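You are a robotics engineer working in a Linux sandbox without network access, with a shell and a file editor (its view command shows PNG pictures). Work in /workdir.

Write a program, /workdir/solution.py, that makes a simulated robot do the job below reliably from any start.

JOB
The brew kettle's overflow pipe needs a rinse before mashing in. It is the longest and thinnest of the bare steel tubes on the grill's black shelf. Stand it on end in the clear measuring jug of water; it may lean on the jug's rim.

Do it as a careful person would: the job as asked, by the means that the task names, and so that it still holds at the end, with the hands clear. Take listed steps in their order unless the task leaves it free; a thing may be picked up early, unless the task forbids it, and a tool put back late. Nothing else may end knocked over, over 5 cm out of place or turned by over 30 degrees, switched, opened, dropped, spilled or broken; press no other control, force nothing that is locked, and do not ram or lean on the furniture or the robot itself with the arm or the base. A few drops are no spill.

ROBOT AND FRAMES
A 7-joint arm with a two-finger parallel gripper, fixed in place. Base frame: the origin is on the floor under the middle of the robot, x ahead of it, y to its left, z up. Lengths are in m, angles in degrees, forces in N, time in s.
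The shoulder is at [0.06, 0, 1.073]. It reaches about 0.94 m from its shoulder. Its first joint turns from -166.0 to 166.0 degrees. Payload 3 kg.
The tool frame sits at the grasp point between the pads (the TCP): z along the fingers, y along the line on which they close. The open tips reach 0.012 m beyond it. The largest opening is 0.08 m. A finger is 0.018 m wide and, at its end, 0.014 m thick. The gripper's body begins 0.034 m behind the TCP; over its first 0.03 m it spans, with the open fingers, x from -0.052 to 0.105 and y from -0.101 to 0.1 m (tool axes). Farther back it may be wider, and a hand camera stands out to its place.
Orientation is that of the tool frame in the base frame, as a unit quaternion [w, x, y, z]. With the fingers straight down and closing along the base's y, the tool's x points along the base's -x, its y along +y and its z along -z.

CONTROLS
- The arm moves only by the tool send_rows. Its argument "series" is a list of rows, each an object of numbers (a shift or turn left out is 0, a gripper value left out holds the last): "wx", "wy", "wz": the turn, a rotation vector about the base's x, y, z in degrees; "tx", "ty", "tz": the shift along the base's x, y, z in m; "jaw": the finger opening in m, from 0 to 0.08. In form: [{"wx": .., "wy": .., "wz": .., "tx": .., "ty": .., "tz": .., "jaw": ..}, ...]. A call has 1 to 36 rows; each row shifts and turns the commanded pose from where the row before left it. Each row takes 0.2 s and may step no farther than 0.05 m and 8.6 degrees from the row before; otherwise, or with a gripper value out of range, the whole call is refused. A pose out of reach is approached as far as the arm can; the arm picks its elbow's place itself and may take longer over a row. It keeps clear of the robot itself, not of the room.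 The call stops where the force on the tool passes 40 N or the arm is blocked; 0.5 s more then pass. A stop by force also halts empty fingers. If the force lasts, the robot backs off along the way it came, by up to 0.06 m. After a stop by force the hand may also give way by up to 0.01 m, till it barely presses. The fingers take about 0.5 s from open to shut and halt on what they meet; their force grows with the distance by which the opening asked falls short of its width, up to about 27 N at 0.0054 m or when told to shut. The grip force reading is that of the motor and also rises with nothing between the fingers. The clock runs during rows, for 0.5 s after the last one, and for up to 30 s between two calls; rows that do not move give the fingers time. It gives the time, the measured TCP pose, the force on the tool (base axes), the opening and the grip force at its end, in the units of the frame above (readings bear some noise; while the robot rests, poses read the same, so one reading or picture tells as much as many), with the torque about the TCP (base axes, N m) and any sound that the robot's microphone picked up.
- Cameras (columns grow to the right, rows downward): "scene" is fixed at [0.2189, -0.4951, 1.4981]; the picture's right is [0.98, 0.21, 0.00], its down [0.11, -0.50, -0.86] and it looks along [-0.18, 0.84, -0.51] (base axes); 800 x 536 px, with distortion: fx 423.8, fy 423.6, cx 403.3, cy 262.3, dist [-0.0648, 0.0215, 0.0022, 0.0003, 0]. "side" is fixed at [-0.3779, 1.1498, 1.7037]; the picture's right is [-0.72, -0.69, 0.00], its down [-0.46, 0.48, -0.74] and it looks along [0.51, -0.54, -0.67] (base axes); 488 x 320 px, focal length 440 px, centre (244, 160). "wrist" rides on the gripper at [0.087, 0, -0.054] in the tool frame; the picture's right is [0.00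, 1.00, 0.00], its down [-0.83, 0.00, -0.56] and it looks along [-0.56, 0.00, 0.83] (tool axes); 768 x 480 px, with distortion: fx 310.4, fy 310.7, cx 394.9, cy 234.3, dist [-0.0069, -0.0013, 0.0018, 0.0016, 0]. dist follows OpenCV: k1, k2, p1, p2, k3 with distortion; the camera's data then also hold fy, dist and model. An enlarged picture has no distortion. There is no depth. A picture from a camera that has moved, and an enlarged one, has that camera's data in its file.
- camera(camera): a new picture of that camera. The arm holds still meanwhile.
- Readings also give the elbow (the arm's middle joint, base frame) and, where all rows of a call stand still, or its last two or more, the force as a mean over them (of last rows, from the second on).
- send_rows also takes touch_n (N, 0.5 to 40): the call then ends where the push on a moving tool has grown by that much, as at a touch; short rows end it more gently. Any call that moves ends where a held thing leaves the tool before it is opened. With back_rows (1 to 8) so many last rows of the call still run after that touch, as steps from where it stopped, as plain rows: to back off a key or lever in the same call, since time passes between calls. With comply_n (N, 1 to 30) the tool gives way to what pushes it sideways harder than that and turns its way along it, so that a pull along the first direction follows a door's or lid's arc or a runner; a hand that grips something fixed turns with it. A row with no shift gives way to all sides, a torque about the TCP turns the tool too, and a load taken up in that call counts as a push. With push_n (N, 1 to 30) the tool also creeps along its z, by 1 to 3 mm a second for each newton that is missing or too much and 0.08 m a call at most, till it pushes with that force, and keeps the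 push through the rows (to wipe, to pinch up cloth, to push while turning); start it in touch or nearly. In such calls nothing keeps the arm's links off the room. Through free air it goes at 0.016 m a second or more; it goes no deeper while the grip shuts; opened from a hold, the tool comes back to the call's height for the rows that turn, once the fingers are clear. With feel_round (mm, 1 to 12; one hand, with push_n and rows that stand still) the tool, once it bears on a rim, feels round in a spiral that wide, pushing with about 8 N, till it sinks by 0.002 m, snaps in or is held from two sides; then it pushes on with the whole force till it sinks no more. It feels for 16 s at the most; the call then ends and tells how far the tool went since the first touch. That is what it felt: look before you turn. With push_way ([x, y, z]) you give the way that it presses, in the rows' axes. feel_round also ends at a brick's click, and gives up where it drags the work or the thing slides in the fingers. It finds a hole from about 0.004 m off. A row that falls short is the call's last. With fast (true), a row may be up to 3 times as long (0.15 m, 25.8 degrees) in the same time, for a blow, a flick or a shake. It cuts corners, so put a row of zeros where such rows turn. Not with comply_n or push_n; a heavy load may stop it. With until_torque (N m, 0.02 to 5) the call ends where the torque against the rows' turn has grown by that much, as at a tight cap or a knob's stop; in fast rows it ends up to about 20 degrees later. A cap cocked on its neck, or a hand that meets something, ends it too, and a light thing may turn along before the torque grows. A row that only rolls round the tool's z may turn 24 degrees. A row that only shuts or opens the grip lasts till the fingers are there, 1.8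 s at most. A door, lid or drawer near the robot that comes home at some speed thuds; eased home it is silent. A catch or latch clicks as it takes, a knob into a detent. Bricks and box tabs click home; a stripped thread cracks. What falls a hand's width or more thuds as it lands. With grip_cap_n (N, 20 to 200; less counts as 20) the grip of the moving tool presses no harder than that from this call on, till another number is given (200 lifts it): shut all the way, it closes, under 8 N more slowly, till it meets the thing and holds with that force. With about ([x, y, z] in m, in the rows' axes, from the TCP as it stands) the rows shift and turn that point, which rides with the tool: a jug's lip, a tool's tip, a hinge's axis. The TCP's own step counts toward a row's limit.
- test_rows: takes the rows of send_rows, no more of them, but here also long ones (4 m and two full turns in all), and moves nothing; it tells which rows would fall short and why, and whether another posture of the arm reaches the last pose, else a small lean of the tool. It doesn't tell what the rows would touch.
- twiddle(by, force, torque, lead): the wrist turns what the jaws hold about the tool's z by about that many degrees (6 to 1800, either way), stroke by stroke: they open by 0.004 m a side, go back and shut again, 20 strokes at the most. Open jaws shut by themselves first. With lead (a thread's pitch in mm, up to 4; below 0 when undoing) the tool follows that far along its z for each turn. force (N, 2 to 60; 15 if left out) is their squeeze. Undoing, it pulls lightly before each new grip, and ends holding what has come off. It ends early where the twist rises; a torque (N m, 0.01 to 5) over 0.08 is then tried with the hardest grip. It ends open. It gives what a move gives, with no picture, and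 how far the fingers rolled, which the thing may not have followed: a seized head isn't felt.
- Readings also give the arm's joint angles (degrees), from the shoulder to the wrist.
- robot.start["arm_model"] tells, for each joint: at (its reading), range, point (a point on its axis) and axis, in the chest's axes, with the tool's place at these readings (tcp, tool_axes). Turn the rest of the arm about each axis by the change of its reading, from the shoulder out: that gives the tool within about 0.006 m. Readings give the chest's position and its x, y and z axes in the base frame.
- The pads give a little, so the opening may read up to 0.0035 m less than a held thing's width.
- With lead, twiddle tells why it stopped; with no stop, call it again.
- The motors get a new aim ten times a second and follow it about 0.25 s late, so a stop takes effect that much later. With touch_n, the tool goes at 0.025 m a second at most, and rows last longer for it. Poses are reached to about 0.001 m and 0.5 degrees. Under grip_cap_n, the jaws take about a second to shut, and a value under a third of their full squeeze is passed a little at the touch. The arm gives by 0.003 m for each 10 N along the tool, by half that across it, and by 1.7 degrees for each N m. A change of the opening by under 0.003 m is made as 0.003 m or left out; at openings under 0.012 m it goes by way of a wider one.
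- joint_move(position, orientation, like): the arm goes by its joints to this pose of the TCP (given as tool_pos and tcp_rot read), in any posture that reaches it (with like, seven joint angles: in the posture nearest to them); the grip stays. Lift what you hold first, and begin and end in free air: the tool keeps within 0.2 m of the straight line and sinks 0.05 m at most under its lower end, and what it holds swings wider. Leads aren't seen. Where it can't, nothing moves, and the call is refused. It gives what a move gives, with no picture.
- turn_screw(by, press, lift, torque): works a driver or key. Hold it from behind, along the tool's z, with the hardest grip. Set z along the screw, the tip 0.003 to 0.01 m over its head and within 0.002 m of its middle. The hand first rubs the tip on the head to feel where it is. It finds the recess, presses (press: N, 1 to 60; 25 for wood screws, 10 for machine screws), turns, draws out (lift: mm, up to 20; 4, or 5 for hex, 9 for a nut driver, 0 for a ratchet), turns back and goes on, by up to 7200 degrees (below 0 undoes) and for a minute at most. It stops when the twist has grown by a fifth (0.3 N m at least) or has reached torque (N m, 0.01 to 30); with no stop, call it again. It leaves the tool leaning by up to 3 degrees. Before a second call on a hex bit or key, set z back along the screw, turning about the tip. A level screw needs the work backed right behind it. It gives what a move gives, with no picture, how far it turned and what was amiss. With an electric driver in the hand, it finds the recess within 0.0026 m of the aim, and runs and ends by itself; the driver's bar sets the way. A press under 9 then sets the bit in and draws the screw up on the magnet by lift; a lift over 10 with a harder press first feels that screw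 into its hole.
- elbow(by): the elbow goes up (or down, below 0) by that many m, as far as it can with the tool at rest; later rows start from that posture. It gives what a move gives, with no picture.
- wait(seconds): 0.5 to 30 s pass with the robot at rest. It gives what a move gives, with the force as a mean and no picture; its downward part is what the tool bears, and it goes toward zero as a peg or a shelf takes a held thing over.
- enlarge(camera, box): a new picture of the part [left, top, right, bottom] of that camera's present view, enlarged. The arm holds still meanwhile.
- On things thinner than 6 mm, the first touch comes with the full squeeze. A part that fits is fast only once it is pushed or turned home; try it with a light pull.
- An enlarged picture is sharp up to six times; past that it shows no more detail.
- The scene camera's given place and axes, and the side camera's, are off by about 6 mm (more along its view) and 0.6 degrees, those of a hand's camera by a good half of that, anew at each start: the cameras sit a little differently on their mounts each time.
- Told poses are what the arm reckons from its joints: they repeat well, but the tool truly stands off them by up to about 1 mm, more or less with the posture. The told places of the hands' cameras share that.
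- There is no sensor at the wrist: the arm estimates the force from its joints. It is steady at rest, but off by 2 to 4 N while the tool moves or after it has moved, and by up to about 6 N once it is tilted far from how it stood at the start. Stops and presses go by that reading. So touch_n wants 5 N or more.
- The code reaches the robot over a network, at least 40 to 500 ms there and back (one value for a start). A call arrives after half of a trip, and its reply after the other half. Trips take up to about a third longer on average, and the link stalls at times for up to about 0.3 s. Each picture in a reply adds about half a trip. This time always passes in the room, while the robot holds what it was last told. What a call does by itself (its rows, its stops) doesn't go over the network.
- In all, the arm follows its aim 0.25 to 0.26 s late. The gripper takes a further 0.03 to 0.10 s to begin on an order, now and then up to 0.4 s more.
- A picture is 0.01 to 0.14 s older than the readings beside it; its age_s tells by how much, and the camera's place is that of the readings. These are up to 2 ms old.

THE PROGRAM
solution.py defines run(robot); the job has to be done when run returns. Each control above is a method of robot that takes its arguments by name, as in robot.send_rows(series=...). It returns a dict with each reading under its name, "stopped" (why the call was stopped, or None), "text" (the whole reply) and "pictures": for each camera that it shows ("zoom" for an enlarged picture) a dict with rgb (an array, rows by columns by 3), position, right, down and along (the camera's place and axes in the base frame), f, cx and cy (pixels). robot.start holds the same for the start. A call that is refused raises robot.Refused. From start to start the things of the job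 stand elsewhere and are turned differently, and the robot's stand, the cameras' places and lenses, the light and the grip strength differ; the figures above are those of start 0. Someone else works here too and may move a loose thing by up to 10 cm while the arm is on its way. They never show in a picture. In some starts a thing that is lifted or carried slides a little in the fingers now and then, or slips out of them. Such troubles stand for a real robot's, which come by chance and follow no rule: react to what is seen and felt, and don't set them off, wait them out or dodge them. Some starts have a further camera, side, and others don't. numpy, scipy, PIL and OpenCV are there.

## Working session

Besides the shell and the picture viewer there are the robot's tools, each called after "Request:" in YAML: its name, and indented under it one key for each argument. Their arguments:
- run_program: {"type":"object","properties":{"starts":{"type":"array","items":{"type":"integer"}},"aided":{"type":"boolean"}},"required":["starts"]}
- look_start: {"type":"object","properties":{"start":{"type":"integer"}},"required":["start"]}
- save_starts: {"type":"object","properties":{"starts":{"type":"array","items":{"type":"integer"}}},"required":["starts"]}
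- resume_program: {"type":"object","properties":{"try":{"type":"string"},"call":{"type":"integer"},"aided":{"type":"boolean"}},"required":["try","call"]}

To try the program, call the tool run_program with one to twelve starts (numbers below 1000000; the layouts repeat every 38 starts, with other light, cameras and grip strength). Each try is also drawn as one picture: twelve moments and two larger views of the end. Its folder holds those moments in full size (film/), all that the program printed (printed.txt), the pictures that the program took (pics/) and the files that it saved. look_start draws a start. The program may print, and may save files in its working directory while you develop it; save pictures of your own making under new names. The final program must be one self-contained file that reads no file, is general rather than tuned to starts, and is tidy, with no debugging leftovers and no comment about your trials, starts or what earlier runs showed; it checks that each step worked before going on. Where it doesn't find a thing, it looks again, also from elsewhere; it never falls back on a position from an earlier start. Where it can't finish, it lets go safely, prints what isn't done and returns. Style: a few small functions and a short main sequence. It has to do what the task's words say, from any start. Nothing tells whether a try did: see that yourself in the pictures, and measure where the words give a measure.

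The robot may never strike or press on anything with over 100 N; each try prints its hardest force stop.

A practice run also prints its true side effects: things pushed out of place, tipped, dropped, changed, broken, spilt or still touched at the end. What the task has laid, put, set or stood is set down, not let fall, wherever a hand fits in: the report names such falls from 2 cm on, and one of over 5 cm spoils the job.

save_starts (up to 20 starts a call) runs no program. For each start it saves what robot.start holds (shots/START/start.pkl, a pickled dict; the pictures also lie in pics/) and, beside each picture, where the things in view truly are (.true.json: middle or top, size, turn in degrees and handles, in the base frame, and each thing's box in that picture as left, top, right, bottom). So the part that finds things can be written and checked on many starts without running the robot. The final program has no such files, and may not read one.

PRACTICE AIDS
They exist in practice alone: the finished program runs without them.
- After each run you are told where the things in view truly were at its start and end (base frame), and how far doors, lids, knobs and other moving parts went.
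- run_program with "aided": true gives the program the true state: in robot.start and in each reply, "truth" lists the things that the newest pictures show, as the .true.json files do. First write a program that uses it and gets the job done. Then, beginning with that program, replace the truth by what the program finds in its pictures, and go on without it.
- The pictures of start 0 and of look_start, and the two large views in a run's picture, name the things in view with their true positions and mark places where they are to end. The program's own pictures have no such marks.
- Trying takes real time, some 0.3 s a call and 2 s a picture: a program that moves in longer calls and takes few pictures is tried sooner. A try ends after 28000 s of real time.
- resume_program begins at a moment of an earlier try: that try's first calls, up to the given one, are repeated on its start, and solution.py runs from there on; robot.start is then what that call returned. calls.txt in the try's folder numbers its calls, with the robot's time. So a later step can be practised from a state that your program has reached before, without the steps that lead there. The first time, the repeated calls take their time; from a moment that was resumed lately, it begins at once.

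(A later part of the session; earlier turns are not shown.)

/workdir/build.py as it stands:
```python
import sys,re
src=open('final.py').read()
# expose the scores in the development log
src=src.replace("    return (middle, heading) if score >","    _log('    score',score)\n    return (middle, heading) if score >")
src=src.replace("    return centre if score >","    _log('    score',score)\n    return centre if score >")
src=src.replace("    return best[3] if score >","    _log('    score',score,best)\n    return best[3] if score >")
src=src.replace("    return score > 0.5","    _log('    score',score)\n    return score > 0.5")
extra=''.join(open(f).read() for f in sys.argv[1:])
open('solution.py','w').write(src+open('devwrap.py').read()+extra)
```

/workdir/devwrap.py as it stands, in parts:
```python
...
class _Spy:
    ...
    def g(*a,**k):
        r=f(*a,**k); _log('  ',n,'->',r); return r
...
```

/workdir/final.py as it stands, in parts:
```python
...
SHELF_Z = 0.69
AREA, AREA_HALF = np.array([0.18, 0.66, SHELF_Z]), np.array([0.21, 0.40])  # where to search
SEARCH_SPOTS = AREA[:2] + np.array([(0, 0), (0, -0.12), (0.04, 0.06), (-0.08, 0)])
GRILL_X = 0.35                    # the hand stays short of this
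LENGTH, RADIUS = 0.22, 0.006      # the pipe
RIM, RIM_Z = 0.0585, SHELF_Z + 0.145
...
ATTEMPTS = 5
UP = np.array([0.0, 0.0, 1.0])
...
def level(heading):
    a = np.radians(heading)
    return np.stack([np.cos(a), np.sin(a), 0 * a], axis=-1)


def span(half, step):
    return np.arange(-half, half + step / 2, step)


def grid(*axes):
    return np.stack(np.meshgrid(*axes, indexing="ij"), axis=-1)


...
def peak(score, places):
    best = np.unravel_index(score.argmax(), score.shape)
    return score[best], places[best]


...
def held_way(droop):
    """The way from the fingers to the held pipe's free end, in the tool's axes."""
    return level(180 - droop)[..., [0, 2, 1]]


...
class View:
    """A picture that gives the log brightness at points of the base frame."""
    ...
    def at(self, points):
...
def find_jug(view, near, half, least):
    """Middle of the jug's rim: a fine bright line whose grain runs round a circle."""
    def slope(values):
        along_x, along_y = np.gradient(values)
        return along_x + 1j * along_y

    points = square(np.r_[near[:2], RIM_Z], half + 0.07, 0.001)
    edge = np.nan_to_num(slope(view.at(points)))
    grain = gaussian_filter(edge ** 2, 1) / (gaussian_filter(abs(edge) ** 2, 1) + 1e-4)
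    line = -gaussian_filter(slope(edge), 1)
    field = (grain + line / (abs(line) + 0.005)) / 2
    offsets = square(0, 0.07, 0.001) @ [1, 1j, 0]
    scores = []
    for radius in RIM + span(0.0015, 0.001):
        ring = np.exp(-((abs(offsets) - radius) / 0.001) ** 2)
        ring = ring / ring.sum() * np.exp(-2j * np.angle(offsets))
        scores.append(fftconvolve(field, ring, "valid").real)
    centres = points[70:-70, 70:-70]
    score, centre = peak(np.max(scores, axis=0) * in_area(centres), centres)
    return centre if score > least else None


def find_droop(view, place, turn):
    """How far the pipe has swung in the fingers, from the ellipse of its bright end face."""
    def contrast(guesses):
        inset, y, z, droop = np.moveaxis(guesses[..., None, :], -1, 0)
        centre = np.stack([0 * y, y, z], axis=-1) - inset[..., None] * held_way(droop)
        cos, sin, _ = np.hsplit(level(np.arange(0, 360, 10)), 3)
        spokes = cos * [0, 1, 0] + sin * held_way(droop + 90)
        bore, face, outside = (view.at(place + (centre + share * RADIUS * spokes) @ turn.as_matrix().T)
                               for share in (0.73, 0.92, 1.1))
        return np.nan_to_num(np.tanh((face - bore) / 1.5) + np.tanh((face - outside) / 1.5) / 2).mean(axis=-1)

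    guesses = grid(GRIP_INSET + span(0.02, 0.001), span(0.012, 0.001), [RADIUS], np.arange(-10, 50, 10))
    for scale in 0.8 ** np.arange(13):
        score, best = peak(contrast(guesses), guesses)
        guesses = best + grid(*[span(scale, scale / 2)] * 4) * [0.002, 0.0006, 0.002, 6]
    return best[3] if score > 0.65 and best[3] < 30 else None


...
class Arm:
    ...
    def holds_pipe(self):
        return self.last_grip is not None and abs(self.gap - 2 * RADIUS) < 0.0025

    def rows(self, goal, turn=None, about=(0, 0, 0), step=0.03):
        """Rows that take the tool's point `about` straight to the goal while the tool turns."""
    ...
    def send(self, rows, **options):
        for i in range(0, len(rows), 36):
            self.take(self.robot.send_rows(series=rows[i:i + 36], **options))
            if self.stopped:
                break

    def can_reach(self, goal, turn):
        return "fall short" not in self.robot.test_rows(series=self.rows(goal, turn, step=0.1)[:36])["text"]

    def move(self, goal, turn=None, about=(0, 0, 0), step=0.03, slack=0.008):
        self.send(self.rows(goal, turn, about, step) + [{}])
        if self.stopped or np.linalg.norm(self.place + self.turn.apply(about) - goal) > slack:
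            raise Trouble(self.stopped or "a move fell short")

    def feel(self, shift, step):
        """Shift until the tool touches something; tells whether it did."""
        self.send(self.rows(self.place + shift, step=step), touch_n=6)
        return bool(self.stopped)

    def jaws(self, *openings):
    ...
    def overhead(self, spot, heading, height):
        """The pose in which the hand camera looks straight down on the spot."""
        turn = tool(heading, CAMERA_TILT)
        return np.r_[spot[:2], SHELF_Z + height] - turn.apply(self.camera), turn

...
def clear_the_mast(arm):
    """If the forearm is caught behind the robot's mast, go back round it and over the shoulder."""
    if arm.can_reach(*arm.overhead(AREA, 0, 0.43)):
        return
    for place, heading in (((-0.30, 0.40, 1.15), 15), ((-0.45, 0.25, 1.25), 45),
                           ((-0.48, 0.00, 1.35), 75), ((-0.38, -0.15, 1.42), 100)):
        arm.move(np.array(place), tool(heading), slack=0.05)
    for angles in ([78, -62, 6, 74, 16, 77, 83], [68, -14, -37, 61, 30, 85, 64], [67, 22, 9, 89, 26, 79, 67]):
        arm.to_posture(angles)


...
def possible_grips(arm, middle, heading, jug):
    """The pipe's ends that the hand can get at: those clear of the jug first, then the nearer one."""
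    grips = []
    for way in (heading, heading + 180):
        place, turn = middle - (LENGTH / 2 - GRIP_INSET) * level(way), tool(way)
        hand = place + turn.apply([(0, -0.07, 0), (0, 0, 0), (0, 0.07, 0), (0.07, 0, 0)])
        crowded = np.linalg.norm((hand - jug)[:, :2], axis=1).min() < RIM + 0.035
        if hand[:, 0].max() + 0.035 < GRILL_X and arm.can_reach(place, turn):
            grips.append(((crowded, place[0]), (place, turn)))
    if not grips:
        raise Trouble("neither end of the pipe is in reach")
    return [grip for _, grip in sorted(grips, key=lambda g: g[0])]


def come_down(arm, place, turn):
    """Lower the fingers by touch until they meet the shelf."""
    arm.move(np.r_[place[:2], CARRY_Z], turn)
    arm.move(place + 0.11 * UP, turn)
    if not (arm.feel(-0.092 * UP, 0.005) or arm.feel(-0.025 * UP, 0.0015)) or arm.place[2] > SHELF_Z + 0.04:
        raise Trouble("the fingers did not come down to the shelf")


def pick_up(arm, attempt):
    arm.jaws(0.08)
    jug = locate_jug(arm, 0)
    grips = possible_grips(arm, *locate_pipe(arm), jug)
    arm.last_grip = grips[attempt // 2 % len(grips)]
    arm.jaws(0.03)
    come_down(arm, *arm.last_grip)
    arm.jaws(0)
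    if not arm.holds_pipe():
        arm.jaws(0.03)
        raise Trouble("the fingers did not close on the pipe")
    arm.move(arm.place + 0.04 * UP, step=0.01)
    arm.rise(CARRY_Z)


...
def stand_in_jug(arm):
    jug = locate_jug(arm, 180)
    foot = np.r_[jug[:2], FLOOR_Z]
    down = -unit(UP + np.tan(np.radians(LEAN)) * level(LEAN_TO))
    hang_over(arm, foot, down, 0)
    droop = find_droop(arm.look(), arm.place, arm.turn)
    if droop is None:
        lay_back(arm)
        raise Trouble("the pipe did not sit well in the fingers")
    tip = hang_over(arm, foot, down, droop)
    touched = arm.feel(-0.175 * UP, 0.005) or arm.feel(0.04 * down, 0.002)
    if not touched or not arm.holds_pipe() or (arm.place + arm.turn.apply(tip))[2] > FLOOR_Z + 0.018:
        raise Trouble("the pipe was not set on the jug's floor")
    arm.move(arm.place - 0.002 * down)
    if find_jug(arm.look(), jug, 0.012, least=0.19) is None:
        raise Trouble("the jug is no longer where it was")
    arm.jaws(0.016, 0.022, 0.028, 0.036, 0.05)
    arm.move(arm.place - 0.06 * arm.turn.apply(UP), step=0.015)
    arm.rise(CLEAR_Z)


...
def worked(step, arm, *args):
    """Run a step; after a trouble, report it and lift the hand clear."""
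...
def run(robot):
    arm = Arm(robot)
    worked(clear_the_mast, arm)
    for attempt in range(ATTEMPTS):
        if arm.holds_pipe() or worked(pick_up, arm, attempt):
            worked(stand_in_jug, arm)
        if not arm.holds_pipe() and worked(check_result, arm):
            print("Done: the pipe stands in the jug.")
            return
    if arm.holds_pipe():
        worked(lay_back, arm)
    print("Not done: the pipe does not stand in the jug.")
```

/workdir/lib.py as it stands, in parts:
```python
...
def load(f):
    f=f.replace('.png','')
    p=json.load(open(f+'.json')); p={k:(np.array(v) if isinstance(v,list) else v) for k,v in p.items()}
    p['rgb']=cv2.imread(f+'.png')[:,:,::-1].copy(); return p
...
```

View /workdir/runs/025_start4/pics/007_wrist.png

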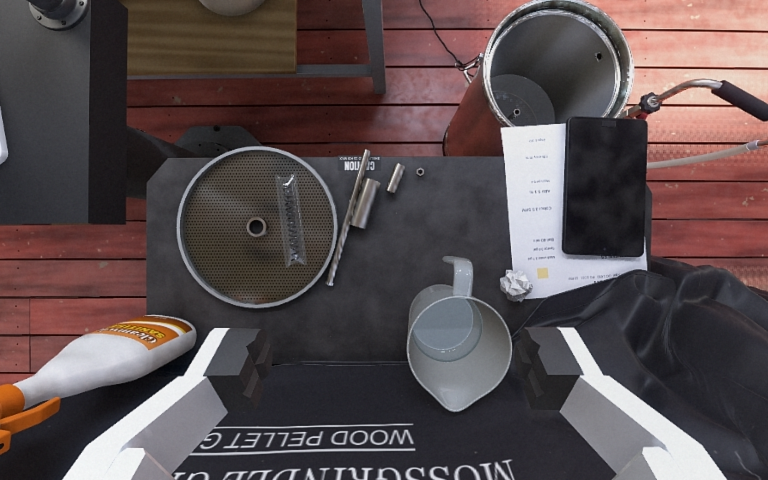

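```bash
cd /workdir && grep -v score runs/025_start8/log.txt | cut -c1-170 | sed -n 14,30p; python - <<'E'
import glob,json,numpy as np,pickle
P=[];J=[];H=[]
for f in sorted(glob.glob('shots/*/pics/*scene.true.json')):
    t=json.load(open(f))
    t=t if isinstance(t,list) else t.get('things',t)
    d={x['name']:x for x in t}
    if len(P)==0: print([(x['name'],x.get('centre',x.get('top')),x.get('size')) for x in t])
    if 'overflow pipe' in d and 'measuring jug' in d:
        P.append(d['overflow pipe']['centre']);J.append(d['measuring jug']['centre'])
P=np.array(P);J=np.array(J)
print(len(P),P.min(0),P.max(0),J.min(0),J.max(0))
print(np.unique(np.round(np.c_[P[:,:2],J[:,:2]],2),axis=0))
E
```

```text
15 pick_up/pick_up/come_down/come_down 27.1 [0.072 0.663 0.805] 0.03 (0.154 0.638 0.696) 90 [-86.  -1. 109.] (0.249 0.773 0.762)  
16 pick_up/pick_up/come_down/come_down 31.4 [0.072 0.662 0.715] 0.03 (0.154 0.638 0.696) 90 [-86.  -0.  19.] (0.249 0.773 0.762)  
17 pick_up/pick_up/come_down/come_down 34.3 [0.072 0.662 0.702] 0.03 (0.154 0.638 0.696) 90 [-86.  -1.   6.] (0.249 0.773 0.762) stopped in row 12: the force on the tool 
18 pick_up/pick_up 35.9 [0.072 0.662 0.702] 0.0113 (0.154 0.638 0.696) 90 [-86.  -1.   6.] (0.249 0.773 0.762)  
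19 pick_up/pick_up 37.6 [0.072 0.662 0.742] 0.0113 (0.155 0.638 0.736) 90 [-87.  -0.   6.] (0.249 0.773 0.762)  
20 pick_up/pick_up 40.4 [0.072 0.662 0.935] 0.0113 (0.155 0.638 0.928) 90 [-87.   0.   7.] (0.249 0.773 0.762)  
21 pick_up 45.5 [0.111 0.662 0.99 ] 0.0 (-0.081 0.763 0.006) 90 [-179.  495.  859.] (0.249 0.773 0.762)  
22  47.3 [0.111 0.663 1.07 ] 0.0 (-0.081 0.763 0.006) 90 [-180.  522.  935.] (0.249 0.773 0.762)  
23 check_result/locate_jug/locate_jug 50.4 [0.138 0.66  1.028] 0.0 (-0.081 0.763 0.006) 90 [-755. -101.  722.] (0.249 0.773 0.762)  
   find_jug -> [0.237 0.776 0.835]
   locate_jug -> [0.237 0.776 0.835]
25 check_result 52.7 [0.194 0.776 1.028] 0.0 (-0.081 0.763 0.006) 90 [-797.   11.  696.] (0.249 0.773 0.762)  
   pipe_stands_in -> False
27  54.2 [0.194 0.777 1.07 ] 0.0 (-0.081 0.763 0.006) 90 [-819.   10.  732.] (0.249 0.773 0.762)  
28 pick_up/pick_up 55.6 [0.194 0.777 1.07 ] 0.08 (-0.081 0.763 0.006) 90 [-819.   11.  733.] (0.249 0.773 0.762)  
29 pick_up/pick_up/locate_jug/locate_jug 62.0 [0.222 0.658 1.028] 0.08 (-0.081 0.763 0.006) 90 [-318.  109. 1017.] (0.249 0.773 0.762)  
   find_jug -> [0.233 0.777 0.835]
[('overflow pipe', [0.154, 0.588, 0.696], [0.014, 0.012, 0.22]), ('measuring jug', [0.27, 0.738, 0.762], [0.173, 0.12, 0.145]), ('spray bottle trigger', [0.343, 0.331, 0.915], None), ('spray bottle', [0.338, 0.295, 0.825], [0.111, 0.058, 0.27])]
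84 [0.104 0.588 0.696] [0.154 0.638 0.696] [0.195 0.714 0.762] [0.297 0.791 0.762]
[[0.1  0.59 0.2  0.73]
 [0.1  0.64 0.21 0.79]
 [0.1  0.64 0.23 0.79]
 [0.15 0.59 0.24 0.73]
 [0.15 0.59 0.27 0.74]
 [0.15 0.59 0.28 0.72]
 [0.15 0.59 0.28 0.73]
 [0.15 0.59 0.28 0.74]
 [0.15 0.59 0.29 0.71]
 [0.15 0.59 0.3  0.74]
 [0.15 0.64 0.24 0.78]
 [0.15 0.64 0.25 0.77]
 [0.15 0.64 0.29 0.78]]
```

```bash
cd /workdir && cat > tv3.py <<'E'
import glob,pickle,numpy as np,importlib,sys
import final as F
from scipy.spatial.transform import Rotation
from multiprocessing import Pool
def droop(view, place, turn, lo, hi, cl):
    def contrast(guesses):
        inset, y, z, droop = np.moveaxis(guesses[..., None, :], -1, 0)
        centre = np.stack([0 * y, y, z], axis=-1) - inset[..., None] * F.held_way(droop)
        cos, sin, _ = np.hsplit(F.level(np.arange(0, 360, 10)), 3)
        spokes = cos * [0, 1, 0] + sin * F.held_way(droop + 90)
        bore, face, outside = (view.at(place + (centre + share * F.RADIUS * spokes) @ turn.as_matrix().T) for share in (0.73, 0.92, 1.1))
        return np.nan_to_num(np.tanh((face - bore) / 1.5) + np.tanh((face - outside) / 1.5) / 2).mean(axis=-1)
    guesses = F.grid(F.GRIP_INSET + F.span(0.02, 0.001), F.span(0.012, 0.001), [F.RADIUS], np.arange(lo, hi, 10))
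    for scale in 0.8 ** np.arange(13):
        score, best = F.peak(contrast(guesses)*(guesses[...,3]<cl), guesses)
        guesses = best + F.grid(*[F.span(scale, scale / 2)] * 4) * [0.002, 0.0006, 0.002, 6]
    return round(score,2),round(best[3],1)
def one(f):
    out=[]
    for d in pickle.load(open(f,'rb')):
        if d['tag']=='stand_in_jug' and d['p'][2]>1.0 and 'overflow pipe' in d['T']:
            R=Rotation.from_quat(d['q']); c=R.inv().apply(np.array(d['T']['overflow pipe']['centre'])-d['p'])
            tr=np.degrees(np.arctan2(c[2]-0.006,-c[0]))
            v=F.View(d['pic'],0)
            out.append((f[5:-9],round(tr,1),np.round(c*1000),droop(v,d['p'],R,-10,50,99),droop(v,d['p'],R,-20,40,35),droop(v,d['p'],R,-10,30,35)))
    return out
if __name__=='__main__':
    with Pool(8) as p:
        for o in p.map(one,sorted(glob.glob('runs/0[12]*/data.pkl'))):
            for x in o:
                if abs(x[1])>4 or any(abs(y[1]-x[1])>4 or y[0]<0.8 for y in x[3:]): print(*x)
E
nproc; time python tv3.py
```

```text
2
025_start18 -15.9 [-85.  -0. -18.] (np.float64(0.27), np.float64(-13.6)) (np.float64(0.27), np.float64(-13.6)) (np.float64(0.27), np.float64(-13.6))
025_start19 6.7 [-93.   0.  17.] (np.float64(1.2), np.float64(10.2)) (np.float64(1.2), np.float64(10.2)) (np.float64(1.2), np.float64(10.2))
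025_start19 6.6 [-90.   0.  16.] (np.float64(1.18), np.float64(8.8)) (np.float64(1.18), np.float64(8.8)) (np.float64(1.18), np.float64(8.8))
025_start5 5.7 [-89.  -0.  15.] (np.float64(1.23), np.float64(6.2)) (np.float64(1.23), np.float64(6.2)) (np.float64(1.23), np.float64(6.2))
real	0m6.478s
user	0m10.830s
sys	0m1.232s
```

```bash
cd /workdir && cat > tv4.py <<'E'
import glob,pickle,numpy as np
import final as F
from multiprocessing import Pool
src=open('final.py').read().replace("return centre if score > least else None","return centre,score")
G={}; exec(src,G)
def one(f):
    D=pickle.load(open(f,'rb'))
    a=[d for d in D if d['tag'].startswith('check_result/locate')]; b=[d for d in D if d['tag']=='check_result']
    if not(a and b): return None
    ra=G['find_jug'](F.View(a[-1]['pic'],0),F.AREA,0.4,0); rb=G['find_jug'](F.View(b[-1]['pic'],0),F.AREA,0.4,0)
    return ra[1],rb[1],*(1000*(rb[0]-ra[0])[:2])
if __name__=='__main__':
    with Pool(8) as p: r=np.array([x for x in p.map(one,sorted(glob.glob('runs/0[12]*/data.pkl'))) if x])
    print(len(r)); print(np.round(np.percentile(r,[0,5,25,50,75,95,100],axis=0),2))
E
time python tv4.py
```

```text
36
[[ 0.54  0.62 -3.   -3.  ]
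 [ 0.62  0.71 -3.   -2.25]
 [ 0.68  0.75 -1.   -1.  ]
 [ 0.71  0.76  0.    0.  ]
 [ 0.74  0.77  1.    1.  ]
 [ 0.77  0.78  2.25  2.  ]
 [ 0.77  0.81  3.    2.  ]]
real	0m14.985s
user	0m24.876s
sys	0m4.149s
```

```bash
cd /workdir && grep -H -B2 "find_droop -> None" runs/025*/log.txt | cut -c1-210; grep -h "score.*\[" runs/025_start19/log.txt
```

```text
runs/025_start18/log.txt-23 stand_in_jug/hang_over/hang_over 54.6 [0.225 0.662 1.071] 0.0111 (0.208 0.682 0.988) 159 [-85.  -0. -18.] (0.245 0.73 0.762)  
runs/025_start18/log.txt-    score 0.2676 [ 2.3400e-02  1.3000e-03  6.8000e-03 -1.2585e+01]
runs/025_start18/log.txt:   find_droop -> None
--
runs/025_start19/log.txt-51 stand_in_jug/hang_over/hang_over 122.2 [0.168 0.662 1.071] 0.0113 (0.184 0.696 0.984) 158 [-93.   0.  17.] (0.195 0.73 0.762)  
runs/025_start19/log.txt-    score 1.1774 [1.60000e-02 2.20000e-03 1.14000e-02 6.03001e+01]
runs/025_start19/log.txt:   find_droop -> None
    score 1.1774 [1.60000e-02 2.20000e-03 1.14000e-02 6.03001e+01]
    score 1.1815 [ 1.8300e-02  5.0000e-04 -9.0000e-04  8.5293e+00]
```

```bash
cd /workdir && cp final.py final_v2.py && python - <<'E'
s=open('final.py').read()
def rep(a,b):
    global s
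    assert s.count(a)==1,a
    s=s.replace(a,b)
rep("np.array([(0, 0), (0, -0.12), (0.04, 0.06), (-0.08, 0)])","np.array([(0.06, 0), (0, -0.12), (0, 0.08), (-0.08, 0)])")
rep("arm.can_reach(*arm.overhead(AREA, 0, 0.43))","arm.can_reach(*arm.overhead(SEARCH_SPOTS[0], 0, 0.43))")
rep("[RADIUS], np.arange(-10, 50, 10))","[RADIUS], [-10, 0, 10, 20])")
rep('''    def feel(self, shift, step):
        """Shift until the tool touches something; tells whether it did."""
        self.send(self.rows(self.place + shift, step=step), touch_n=6)
        return bool(self.stopped)
''','''    def feel(self, shift, step, tries=1):
        """Shift until the tool touches something; tells whether it did. Further tries rule out force noise."""
        goal, gap = self.place + shift, self.gap
        for _ in range(tries):
            self.send(self.rows(goal, step=step), touch_n=6)
            if not self.stopped or abs(self.gap - gap) > RADIUS:
                break
        return bool(self.stopped)
''')
rep('''    """The pipe's ends that the hand can get at: those clear of the jug first, then the nearer one."""''',
    '''    """The pipe's ends that the hand can get at, clear of the jug and the grill; the nearer one first."""''')
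rep('''        crowded = np.linalg.norm((hand - jug)[:, :2], axis=1).min() < RIM + 0.035
        if hand[:, 0].max() + 0.035 < GRILL_X and arm.can_reach(place, turn):
            grips.append(((crowded, place[0]), (place, turn)))
''','''        room = min(np.linalg.norm((hand - jug)[:, :2], axis=1).min() - RIM, GRILL_X - hand[:, 0].max())
        if room > 0.035 and arm.can_reach(place, turn):
            grips.append((place, turn))
''')
rep("    return [grip for _, grip in sorted(grips, key=lambda g: g[0])]","    return sorted(grips, key=lambda grip: grip[0][0])")
rep('''    arm.move(place + 0.11 * UP, turn)
    if not (arm.feel(-0.092 * UP, 0.005) or arm.feel(-0.025 * UP, 0.0015)) or arm.place[2] > SHELF_Z + 0.04:
''','''    touched = arm.feel(place + 0.018 * UP - arm.place, 0.005, tries=2) or arm.feel(-0.025 * UP, 0.0015)
    if not touched or arm.place[2] > SHELF_Z + 0.04:
''')
rep("def pick_up(arm, attempt):\n","def pick_up(arm, misses):\n")
rep("grips[attempt // 2 % len(grips)]","grips[misses // 2 % len(grips)]")
rep("arm.feel(-0.175 * UP, 0.005) or","arm.feel(-0.175 * UP, 0.005, tries=2) or")
rep('''    for attempt in range(ATTEMPTS):
        if arm.holds_pipe() or worked(pick_up, arm, attempt):
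            worked(stand_in_jug, arm)
''','''    misses = 0
    for _ in range(ATTEMPTS):
        if arm.holds_pipe() or worked(pick_up, arm, misses):
            worked(stand_in_jug, arm)
        else:
            misses += 1
''')
open('final.py','w').write(s)
E
python build.py && python -c "import solution"
```

```text
(no output)
```

Request:
run_program:
  starts: [23,80,31,41,47,6,35,54,13,48,9,17]
  aided: true

```text
start 23: the program ran to its end; ended at 115 s after 43 calls; force stops 0; side effects: none; picture: runs/026_start23/film.png
truly, at the start (base frame, m): overflow pipe middle [0.154, 0.638, 0.696], turned 74.0 degrees; measuring jug middle [0.245, 0.78, 0.762], turned 0.0 degrees
truly, at the end (base frame, m): overflow pipe middle [0.221, 0.747, 0.798], turned -59.0 degrees; measuring jug middle [0.245, 0.78, 0.762], turned 0.0 degrees; pipe collar middle [0.093, 0.712, 0.699], turned -112.0 degrees; overflow inlet middle [0.133, 0.665, 0.703], turned -108.0 degrees; pipe nut middle [0.082, 0.752, 0.694], turned -90.0 degrees; paper wad middle [0.261, 0.902, 0.715], turned -70.0 degrees; bagged spring middle [0.158, 0.548, 0.701], turned -173.0 degrees; brew sheet middle [0.139, 1.001, 0.69], its own corners [[-0.007, 1.099, 0.683], [0.008, 0.884, 0.684], [0.286, 0.903, 0.69], [0.27, 1.118, 0.69]], 100% lying open; tablet middle [0.106, 1.045, 0.695], turned -92.0 degrees; mash plate middle [0.169, 0.494, 0.696], turned -90.0 degrees; spray bottle trigger middle [0.343, 0.381, 0.915], turned to -0.0 degrees (shut 0.0, open 20.0)
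truly, parts that move: spray bottle trigger turns from 0 (shut) to 20 (open) degrees: -0 at the start, -0 to -0 on the way, -0 at the end; tablet button slides from 0 (shut) to 1 (open) mm: -0 at the start, -0 to -0 on the way, -0 at the end; rear lid clip turns from 0 (shut) to 148 (open) degrees: -0 at the start, -0 to -0 on the way, -0 at the end; right lid clip turns from 0 (shut) to 148 (open) degrees: -0 at the start, -0 to -0 on the way, -0 at the end
Done: the pipe stands in the jug.

start 80: the program ran to its end; ended at 92 s after 36 calls; force stops 0; side effects: none; picture: runs/026_start80/film.png
truly, at the start (base frame, m): overflow pipe middle [0.154, 0.588, 0.696], turned 74.0 degrees; measuring jug middle [0.297, 0.735, 0.762], turned 175.0 degrees; grain bowl middle [-0.421, 0.501, 0.79], turned -75.0 degrees
truly, at the end (base frame, m): overflow pipe middle [0.311, 0.697, 0.799], turned -60.0 degrees; measuring jug middle [0.297, 0.735, 0.762], turned 175.0 degrees; paper wad middle [0.261, 0.852, 0.715], turned -70.0 degrees; overflow inlet middle [0.133, 0.615, 0.703], turned -108.0 degrees; pipe collar middle [0.094, 0.662, 0.699], turned -112.0 degrees; pipe nut middle [0.082, 0.702, 0.694], turned -90.0 degrees; bagged spring middle [0.158, 0.498, 0.701], turned -173.0 degrees; brew sheet middle [0.139, 0.951, 0.69], its own corners [[-0.007, 1.049, 0.683], [0.008, 0.834, 0.684], [0.286, 0.853, 0.69], [0.27, 1.068, 0.69]], 100% lying open; spray bottle trigger middle [0.343, 0.331, 0.915], turned to -0.0 degrees (shut 0.0, open 20.0)
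truly, parts that move: spray bottle trigger turns from 0 (shut) to 20 (open) degrees: -0 at the start, -0 to -0 on the way, -0 at the end; tablet button slides from 0 (shut) to 1 (open) mm: -0 at the start, -0 to -0 on the way, -0 at the end; rear lid clip turns from 0 (shut) to 148 (open) degrees: -0 at the start, -0 to -0 on the way, -0 at the end; right lid clip turns from 0 (shut) to 148 (open) degrees: -0 at the start, -0 to -0 on the way, -0 at the end
Done: the pipe stands in the jug.

start 31: the program ran to its end; ended at 92 s after 36 calls; force stops 0; side effects: none; picture: runs/026_start31/film.png
truly, at the start (base frame, m): overflow pipe middle [0.154, 0.638, 0.696], turned 74.0 degrees; measuring jug middle [0.245, 0.78, 0.762], turned 0.0 degrees; grain bowl middle [-0.421, 0.551, 0.79], turned -75.0 degrees
truly, at the end (base frame, m): overflow pipe middle [0.227, 0.743, 0.8], turned -67.0 degrees; measuring jug middle [0.245, 0.78, 0.762], turned 0.0 degrees; overflow inlet middle [0.133, 0.665, 0.703], turned -108.0 degrees; pipe collar middle [0.094, 0.712, 0.699], turned -112.0 degrees; pipe nut middle [0.082, 0.752, 0.694], turned -90.0 degrees; paper wad middle [0.261, 0.902, 0.715], turned -70.0 degrees; bagged spring middle [0.158, 0.548, 0.701], turned -173.0 degrees; brew sheet middle [0.139, 1.001, 0.69], its own corners [[-0.007, 1.099, 0.683], [0.008, 0.884, 0.684], [0.286, 0.903, 0.69], [0.27, 1.118, 0.69]], 100% lying open; tablet middle [0.106, 1.045, 0.695], turned -92.0 degrees; mash plate middle [0.169, 0.494, 0.696], turned -90.0 degrees; spray bottle trigger middle [0.343, 0.381, 0.915], turned to -0.0 degrees (shut 0.0, open 20.0)
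truly, parts that move: spray bottle trigger turns from 0 (shut) to 20 (open) degrees: -0 at the start, -0 to -0 on the way, -0 at the end; tablet button slides from 0 (shut) to 1 (open) mm: -0 at the start, -0 to -0 on the way, -0 at the end; rear lid clip turns from 0 (shut) to 148 (open) degrees: -0 at the start, -0 to -0 on the way, -0 at the end; right lid clip turns from 0 (shut) to 148 (open) degrees: -0 at the start, -0 to -0 on the way, -0 at the end
Done: the pipe stands in the jug.

start 41: the program ran to its end; ended at 83 s after 36 calls; force stops 0; side effects: none; picture: runs/026_start41/film.png
truly, at the start (base frame, m): overflow pipe middle [0.154, 0.638, 0.696], turned 74.0 degrees; measuring jug middle [0.292, 0.785, 0.762], turned -4.0 degrees; spray bottle trigger middle [0.343, 0.381, 0.915], turned to -0.0 degrees (shut 0.0, open 20.0); spray bottle middle [0.338, 0.345, 0.825], turned -98.0 degrees; mash plate middle [0.169, 0.494, 0.696], turned -90.0 degrees; bagged spring middle [0.158, 0.548, 0.701], turned -173.0 degrees
truly, at the end (base frame, m): overflow pipe middle [0.273, 0.748, 0.8], turned -51.0 degrees; measuring jug middle [0.292, 0.785, 0.762], turned -4.0 degrees; paper wad middle [0.261, 0.902, 0.715], turned -70.0 degrees; overflow inlet middle [0.133, 0.665, 0.703], turned -108.0 degrees; pipe collar middle [0.094, 0.712, 0.699], turned -112.0 degrees; pipe nut middle [0.082, 0.752, 0.694], turned -90.0 degrees; bagged spring middle [0.158, 0.548, 0.701], turned -173.0 degrees; brew sheet middle [0.139, 1.001, 0.69], its own corners [[-0.007, 1.099, 0.683], [0.008, 0.884, 0.684], [0.286, 0.903, 0.69], [0.27, 1.118, 0.69]], 100% lying open; spray bottle trigger middle [0.343, 0.381, 0.915], turned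 to -0.0 degrees (shut 0.0, open 20.0); tablet middle [0.106, 1.045, 0.695], turned -92.0 degrees; mash plate middle [0.169, 0.494, 0.696], turned -90.0 degrees
truly, parts that move: spray bottle trigger turns from 0 (shut) to 20 (open) degrees: -0 at the start, -0 to -0 on the way, -0 at the end; tablet button slides from 0 (shut) to 1 (open) mm: -0 at the start, -0 to -0 on the way, -0 at the end; rear lid clip turns from 0 (shut) to 148 (open) degrees: -0 at the start, -0 to -0 on the way, -0 at the end; right lid clip turns from 0 (shut) to 148 (open) degrees: -0 at the start, -0 to -0 on the way, -0 at the end
Done: the pipe stands in the jug.

start 47: the program ran to its end; ended at 84 s after 36 calls; force stops 0; side effects: none; picture: runs/026_start47/film.png
truly, at the start (base frame, m): overflow pipe middle [0.154, 0.588, 0.696], turned 74.0 degrees; measuring jug middle [0.293, 0.714, 0.762], turned -176.0 degrees; spray bottle trigger middle [0.343, 0.331, 0.915], turned to -0.0 degrees (shut 0.0, open 20.0)
truly, at the end (base frame, m): overflow pipe middle [0.305, 0.678, 0.8], turned -71.0 degrees; measuring jug middle [0.293, 0.714, 0.762], turned -176.0 degrees; paper wad middle [0.261, 0.852, 0.715], turned -70.0 degrees; overflow inlet middle [0.133, 0.615, 0.703], turned -108.0 degrees; pipe collar middle [0.093, 0.662, 0.699], turned -112.0 degrees; pipe nut middle [0.082, 0.702, 0.694], turned -90.0 degrees; bagged spring middle [0.158, 0.498, 0.701], turned -173.0 degrees; spray bottle trigger middle [0.343, 0.331, 0.915], turned to -0.0 degrees (shut 0.0, open 20.0); brew sheet middle [0.139, 0.951, 0.69], its own corners [[-0.007, 1.049, 0.683], [0.008, 0.834, 0.684], [0.286, 0.853, 0.69], [0.27, 1.068, 0.69]], 100%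 lying open; mash plate middle [0.169, 0.444, 0.696], turned -90.0 degrees
truly, parts that move: spray bottle trigger turns from 0 (shut) to 20 (open) degrees: -0 at the start, -0 to -0 on the way, -0 at the end; tablet button slides from 0 (shut) to 1 (open) mm: -0 at the start, -0 to -0 on the way, -0 at the end; rear lid clip turns from 0 (shut) to 148 (open) degrees: -0 at the start, -0 to -0 on the way, -0 at the end; right lid clip turns from 0 (shut) to 148 (open) degrees: -0 at the start, -0 to -0 on the way, -0 at the end
Done: the pipe stands in the jug.

start 6: the program ran to its end; ended at 98 s after 42 calls; force stops 0; side effects: none; picture: runs/026_start6/film.png
truly, at the start (base frame, m): overflow pipe middle [0.154, 0.588, 0.696], turned 74.0 degrees; measuring jug middle [0.275, 0.726, 0.762], turned 5.0 degrees; grain bowl middle [-0.421, 0.501, 0.79], turned -75.0 degrees
truly, at the end (base frame, m): overflow pipe middle [0.258, 0.689, 0.799], turned -62.0 degrees; measuring jug middle [0.275, 0.726, 0.762], turned 5.0 degrees; paper wad middle [0.261, 0.852, 0.715], turned -70.0 degrees; overflow inlet middle [0.133, 0.615, 0.703], turned -108.0 degrees; pipe collar middle [0.093, 0.662, 0.699], turned -112.0 degrees; pipe nut middle [0.082, 0.702, 0.694], turned -90.0 degrees; bagged spring middle [0.158, 0.498, 0.701], turned -173.0 degrees; brew sheet middle [0.139, 0.951, 0.69], its own corners [[-0.007, 1.049, 0.683], [0.008, 0.834, 0.684], [0.286, 0.853, 0.69], [0.27, 1.068, 0.69]], 100% lying open; spray bottle trigger middle [0.343, 0.331, 0.915], turned to -0.0 degrees (shut 0.0, open 20.0); mash plate middle [0.169, 0.444, 0.696], turned -90.0 degrees; tablet middle [0.106, 0.995, 0.695], turned -92.0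 degrees
truly, parts that move: spray bottle trigger turns from 0 (shut) to 20 (open) degrees: -0 at the start, -0 to -0 on the way, -0 at the end; tablet button slides from 0 (shut) to 1 (open) mm: -0 at the start, -0 to -0 on the way, -0 at the end; rear lid clip turns from 0 (shut) to 148 (open) degrees: -0 at the start, -0 to -0 on the way, -0 at the end; right lid clip turns from 0 (shut) to 148 (open) degrees: -0 at the start, -0 to -0 on the way, -0 at the end
Done: the pipe stands in the jug.

start 35: the program ran to its end; ended at 100 s after 43 calls; force stops 0; side effects: none; picture: runs/026_start35/film.png
truly, at the start (base frame, m): overflow pipe middle [0.154, 0.588, 0.696], turned 74.0 degrees; measuring jug middle [0.245, 0.73, 0.762], turned 0.0 degrees
truly, at the end (base frame, m): overflow pipe middle [0.23, 0.692, 0.8], turned -67.0 degrees; measuring jug middle [0.245, 0.73, 0.762], turned 0.0 degrees; overflow inlet middle [0.133, 0.615, 0.703], turned -108.0 degrees; pipe collar middle [0.093, 0.662, 0.699], turned -112.0 degrees; pipe nut middle [0.082, 0.702, 0.694], turned -90.0 degrees; paper wad middle [0.261, 0.852, 0.715], turned -70.0 degrees; bagged spring middle [0.158, 0.498, 0.701], turned -173.0 degrees; brew sheet middle [0.139, 0.951, 0.69], its own corners [[-0.007, 1.049, 0.683], [0.008, 0.834, 0.684], [0.286, 0.853, 0.69], [0.27, 1.068, 0.69]], 100% lying open; tablet middle [0.106, 0.995, 0.695], turned -92.0 degrees; mash plate middle [0.169, 0.444, 0.696], turned -90.0 degrees; spray bottle trigger middle [0.343, 0.331, 0.915], turned to -0.0 degrees (shut 0.0, open 20.0)
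truly, parts that move: spray bottle trigger turns from 0 (shut) to 20 (open) degrees: -0 at the start, -0 to -0 on the way, -0 at the end; tablet button slides from 0 (shut) to 1 (open) mm: -0 at the start, -0 to -0 on the way, -0 at the end; rear lid clip turns from 0 (shut) to 148 (open) degrees: -0 at the start, -0 to -0 on the way, -0 at the end; right lid clip turns from 0 (shut) to 148 (open) degrees: -0 at the start, -0 to -0 on the way, -0 at the end
Done: the pipe stands in the jug.

start 54: the program ran to its end; ended at 101 s after 43 calls; force stops 0; side effects: none; picture: runs/026_start54/film.png
truly, at the start (base frame, m): overflow pipe middle [0.104, 0.588, 0.696], turned 74.0 degrees; measuring jug middle [0.195, 0.73, 0.762], turned 0.0 degrees
truly, at the end (base frame, m): overflow pipe middle [0.178, 0.694, 0.799], turned -55.0 degrees; measuring jug middle [0.195, 0.73, 0.762], turned 0.0 degrees; overflow inlet middle [0.083, 0.615, 0.703], turned -108.0 degrees; pipe collar middle [0.043, 0.662, 0.699], turned -112.0 degrees; pipe nut middle [0.032, 0.702, 0.694], turned -90.0 degrees; paper wad middle [0.211, 0.852, 0.715], turned -70.0 degrees; bagged spring middle [0.108, 0.498, 0.701], turned -173.0 degrees; brew sheet middle [0.089, 0.951, 0.69], its own corners [[-0.057, 1.049, 0.683], [-0.042, 0.834, 0.684], [0.236, 0.853, 0.69], [0.22, 1.068, 0.69]], 100% lying open; tablet middle [0.056, 0.995, 0.695], turned -92.0 degrees; mash plate middle [0.119, 0.444, 0.696], turned -90.0 degrees; spray bottle trigger middle [0.293, 0.331, 0.915], turned to -0.0 degrees (shut 0.0, open 20.0)
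truly, parts that move: spray bottle trigger turns from 0 (shut) to 20 (open) degrees: -0 at the start, -0 to -0 on the way, -0 at the end; tablet button slides from 0 (shut) to 1 (open) mm: -0 at the start, -0 to -0 on the way, -0 at the end; rear lid clip turns from 0 (shut) to 148 (open) degrees: -0 at the start, -0 to -0 on the way, -0 at the end; right lid clip turns from 0 (shut) to 148 (open) degrees: -0 at the start, -0 to -0 on the way, -0 at the end
Done: the pipe stands in the jug.

start 13: the program ran to its end; ended at 84 s after 36 calls; force stops 0; side effects: none; picture: runs/026_start13/film.png
truly, at the start (base frame, m): overflow pipe middle [0.104, 0.588, 0.696], turned 74.0 degrees; measuring jug middle [0.195, 0.73, 0.762], turned 0.0 degrees; spray bottle trigger middle [0.293, 0.331, 0.915], turned to -0.0 degrees (shut 0.0, open 20.0); spray bottle middle [0.288, 0.295, 0.825], turned -98.0 degrees; mash plate middle [0.119, 0.444, 0.696], turned -90.0 degrees; bagged spring middle [0.108, 0.498, 0.701], turned -173.0 degrees
truly, at the end (base frame, m): overflow pipe middle [0.18, 0.691, 0.8], turned -72.0 degrees; measuring jug middle [0.195, 0.73, 0.762], turned 0.0 degrees; overflow inlet middle [0.083, 0.615, 0.703], turned -108.0 degrees; pipe collar middle [0.043, 0.662, 0.699], turned -112.0 degrees; pipe nut middle [0.032, 0.702, 0.694], turned -90.0 degrees; paper wad middle [0.211, 0.852, 0.715], turned -70.0 degrees; bagged spring middle [0.108, 0.498, 0.701], turned -173.0 degrees; brew sheet middle [0.089, 0.951, 0.69], its own corners [[-0.057, 1.049, 0.683], [-0.042, 0.834, 0.684], [0.236, 0.853, 0.69], [0.22, 1.068, 0.69]], 100% lying open; tablet middle [0.056, 0.995, 0.695], turned -92.0 degrees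; mash plate middle [0.119, 0.444, 0.696], turned -90.0 degrees; spray bottle trigger middle [0.293, 0.331, 0.915], turned to -0.0 degrees (shut 0.0, open 20.0)
truly, parts that move: spray bottle trigger turns from 0 (shut) to 20 (open) degrees: -0 at the start, -0 to -0 on the way, -0 at the end; tablet button slides from 0 (shut) to 1 (open) mm: -0 at the start, -0 to -0 on the way, -0 at the end; rear lid clip turns from 0 (shut) to 148 (open) degrees: -0 at the start, -0 to -0 on the way, -0 at the end; right lid clip turns from 0 (shut) to 148 (open) degrees: -0 at the start, -0 to -0 on the way, -0 at the end
Done: the pipe stands in the jug.

start 48: the program ran to its end; ended at 93 s after 36 calls; force stops 0; side effects: none; picture: runs/026_start48/film.png
truly, at the start (base frame, m): overflow pipe middle [0.104, 0.588, 0.696], turned 74.0 degrees; measuring jug middle [0.195, 0.73, 0.762], turned 0.0 degrees; grain bowl middle [-0.471, 0.501, 0.79], turned -75.0 degrees
truly, at the end (base frame, m): overflow pipe middle [0.183, 0.691, 0.801], turned -71.0 degrees; measuring jug middle [0.195, 0.73, 0.762], turned 0.0 degrees; overflow inlet middle [0.083, 0.615, 0.703], turned -108.0 degrees; pipe collar middle [0.043, 0.662, 0.699], turned -112.0 degrees; pipe nut middle [0.032, 0.702, 0.694], turned -90.0 degrees; paper wad middle [0.211, 0.852, 0.715], turned -70.0 degrees; bagged spring middle [0.108, 0.498, 0.701], turned -173.0 degrees; brew sheet middle [0.089, 0.951, 0.69], its own corners [[-0.057, 1.049, 0.683], [-0.042, 0.834, 0.684], [0.236, 0.853, 0.69], [0.22, 1.068, 0.69]], 100% lying open; tablet middle [0.056, 0.995, 0.695], turned -92.0 degrees; spray bottle trigger middle [0.293, 0.331, 0.915], turned to -0.0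 degrees (shut 0.0, open 20.0); mash plate middle [0.119, 0.444, 0.696], turned -90.0 degrees
truly, parts that move: spray bottle trigger turns from 0 (shut) to 20 (open) degrees: -0 at the start, -0 to -0 on the way, -0 at the end; tablet button slides from 0 (shut) to 1 (open) mm: -0 at the start, -0 to -0 on the way, -0 at the end; rear lid clip turns from 0 (shut) to 148 (open) degrees: -0 at the start, -0 to -0 on the way, -0 at the end; right lid clip turns from 0 (shut) to 148 (open) degrees: -0 at the start, -0 to -0 on the way, -0 at the end
Done: the pipe stands in the jug.

start 9: the program ran to its end; ended at 88 s after 36 calls; force stops 0; side effects: none; picture: runs/026_start9/film.png
truly, at the start (base frame, m): overflow pipe middle [0.154, 0.588, 0.696], turned 74.0 degrees; measuring jug middle [0.294, 0.714, 0.762], turned -176.0 degrees
truly, at the end (base frame, m): overflow pipe middle [0.308, 0.678, 0.8], turned -55.0 degrees; measuring jug middle [0.294, 0.714, 0.762], turned -176.0 degrees; paper wad middle [0.261, 0.852, 0.715], turned -70.0 degrees; overflow inlet middle [0.133, 0.615, 0.703], turned -108.0 degrees; pipe collar middle [0.094, 0.662, 0.699], turned -112.0 degrees; pipe nut middle [0.082, 0.702, 0.694], turned -90.0 degrees; spray bottle trigger middle [0.343, 0.331, 0.915], turned to -0.0 degrees (shut 0.0, open 20.0); bagged spring middle [0.158, 0.498, 0.701], turned -173.0 degrees; brew sheet middle [0.139, 0.951, 0.69], its own corners [[-0.007, 1.049, 0.683], [0.008, 0.834, 0.684], [0.286, 0.853, 0.69], [0.27, 1.068, 0.69]], 100% lying open; mash plate middle [0.169, 0.444, 0.696], turned -90.0 degrees
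truly, parts that move: spray bottle trigger turns from 0 (shut) to 20 (open) degrees: -0 at the start, -0 to -0 on the way, -0 at the end; tablet button slides from 0 (shut) to 1 (open) mm: -0 at the start, -0 to -0 on the way, -0 at the end; rear lid clip turns from 0 (shut) to 148 (open) degrees: -0 at the start, -0 to -0 on the way, -0 at the end; right lid clip turns from 0 (shut) to 148 (open) degrees: -0 at the start, -0 to -0 on the way, -0 at the end
Done: the pipe stands in the jug.

start 17: the program ran to its end; ended at 86 s after 36 calls; force stops 0; side effects: none; picture: runs/026_start17/film.png
truly, at the start (base frame, m): overflow pipe middle [0.154, 0.638, 0.696], turned 74.0 degrees; measuring jug middle [0.245, 0.78, 0.762], turned 0.0 degrees; spray bottle trigger middle [0.343, 0.381, 0.915], turned to -0.0 degrees (shut 0.0, open 20.0); spray bottle middle [0.338, 0.345, 0.825], turned -98.0 degrees
truly, at the end (base frame, m): overflow pipe middle [0.224, 0.743, 0.799], turned -48.0 degrees; measuring jug middle [0.245, 0.78, 0.762], turned 0.0 degrees; pipe collar middle [0.094, 0.712, 0.699], turned -112.0 degrees; overflow inlet middle [0.133, 0.665, 0.703], turned -108.0 degrees; pipe nut middle [0.082, 0.752, 0.694], turned -90.0 degrees; paper wad middle [0.261, 0.902, 0.715], turned -70.0 degrees; bagged spring middle [0.158, 0.548, 0.701], turned -173.0 degrees; brew sheet middle [0.139, 1.001, 0.69], its own corners [[-0.007, 1.099, 0.683], [0.008, 0.884, 0.684], [0.286, 0.903, 0.69], [0.27, 1.118, 0.69]], 100% lying open; tablet middle [0.106, 1.045, 0.695], turned -92.0 degrees; mash plate middle [0.169, 0.494, 0.696], turned -90.0 degrees; spray bottle trigger middle [0.343, 0.381, 0.915], turned to -0.0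 degrees (shut 0.0, open 20.0)
truly, parts that move: spray bottle trigger turns from 0 (shut) to 20 (open) degrees: -0 at the start, -0 to -0 on the way, -0 at the end; tablet button slides from 0 (shut) to 1 (open) mm: -0 at the start, -0 to -0 on the way, -0 at the end; rear lid clip turns from 0 (shut) to 148 (open) degrees: -0 at the start, -0 to -0 on the way, -0 at the end; right lid clip turns from 0 (shut) to 148 (open) degrees: -0 at the start, -0 to -0 on the way, -0 at the end
Done: the pipe stands in the jug.
```

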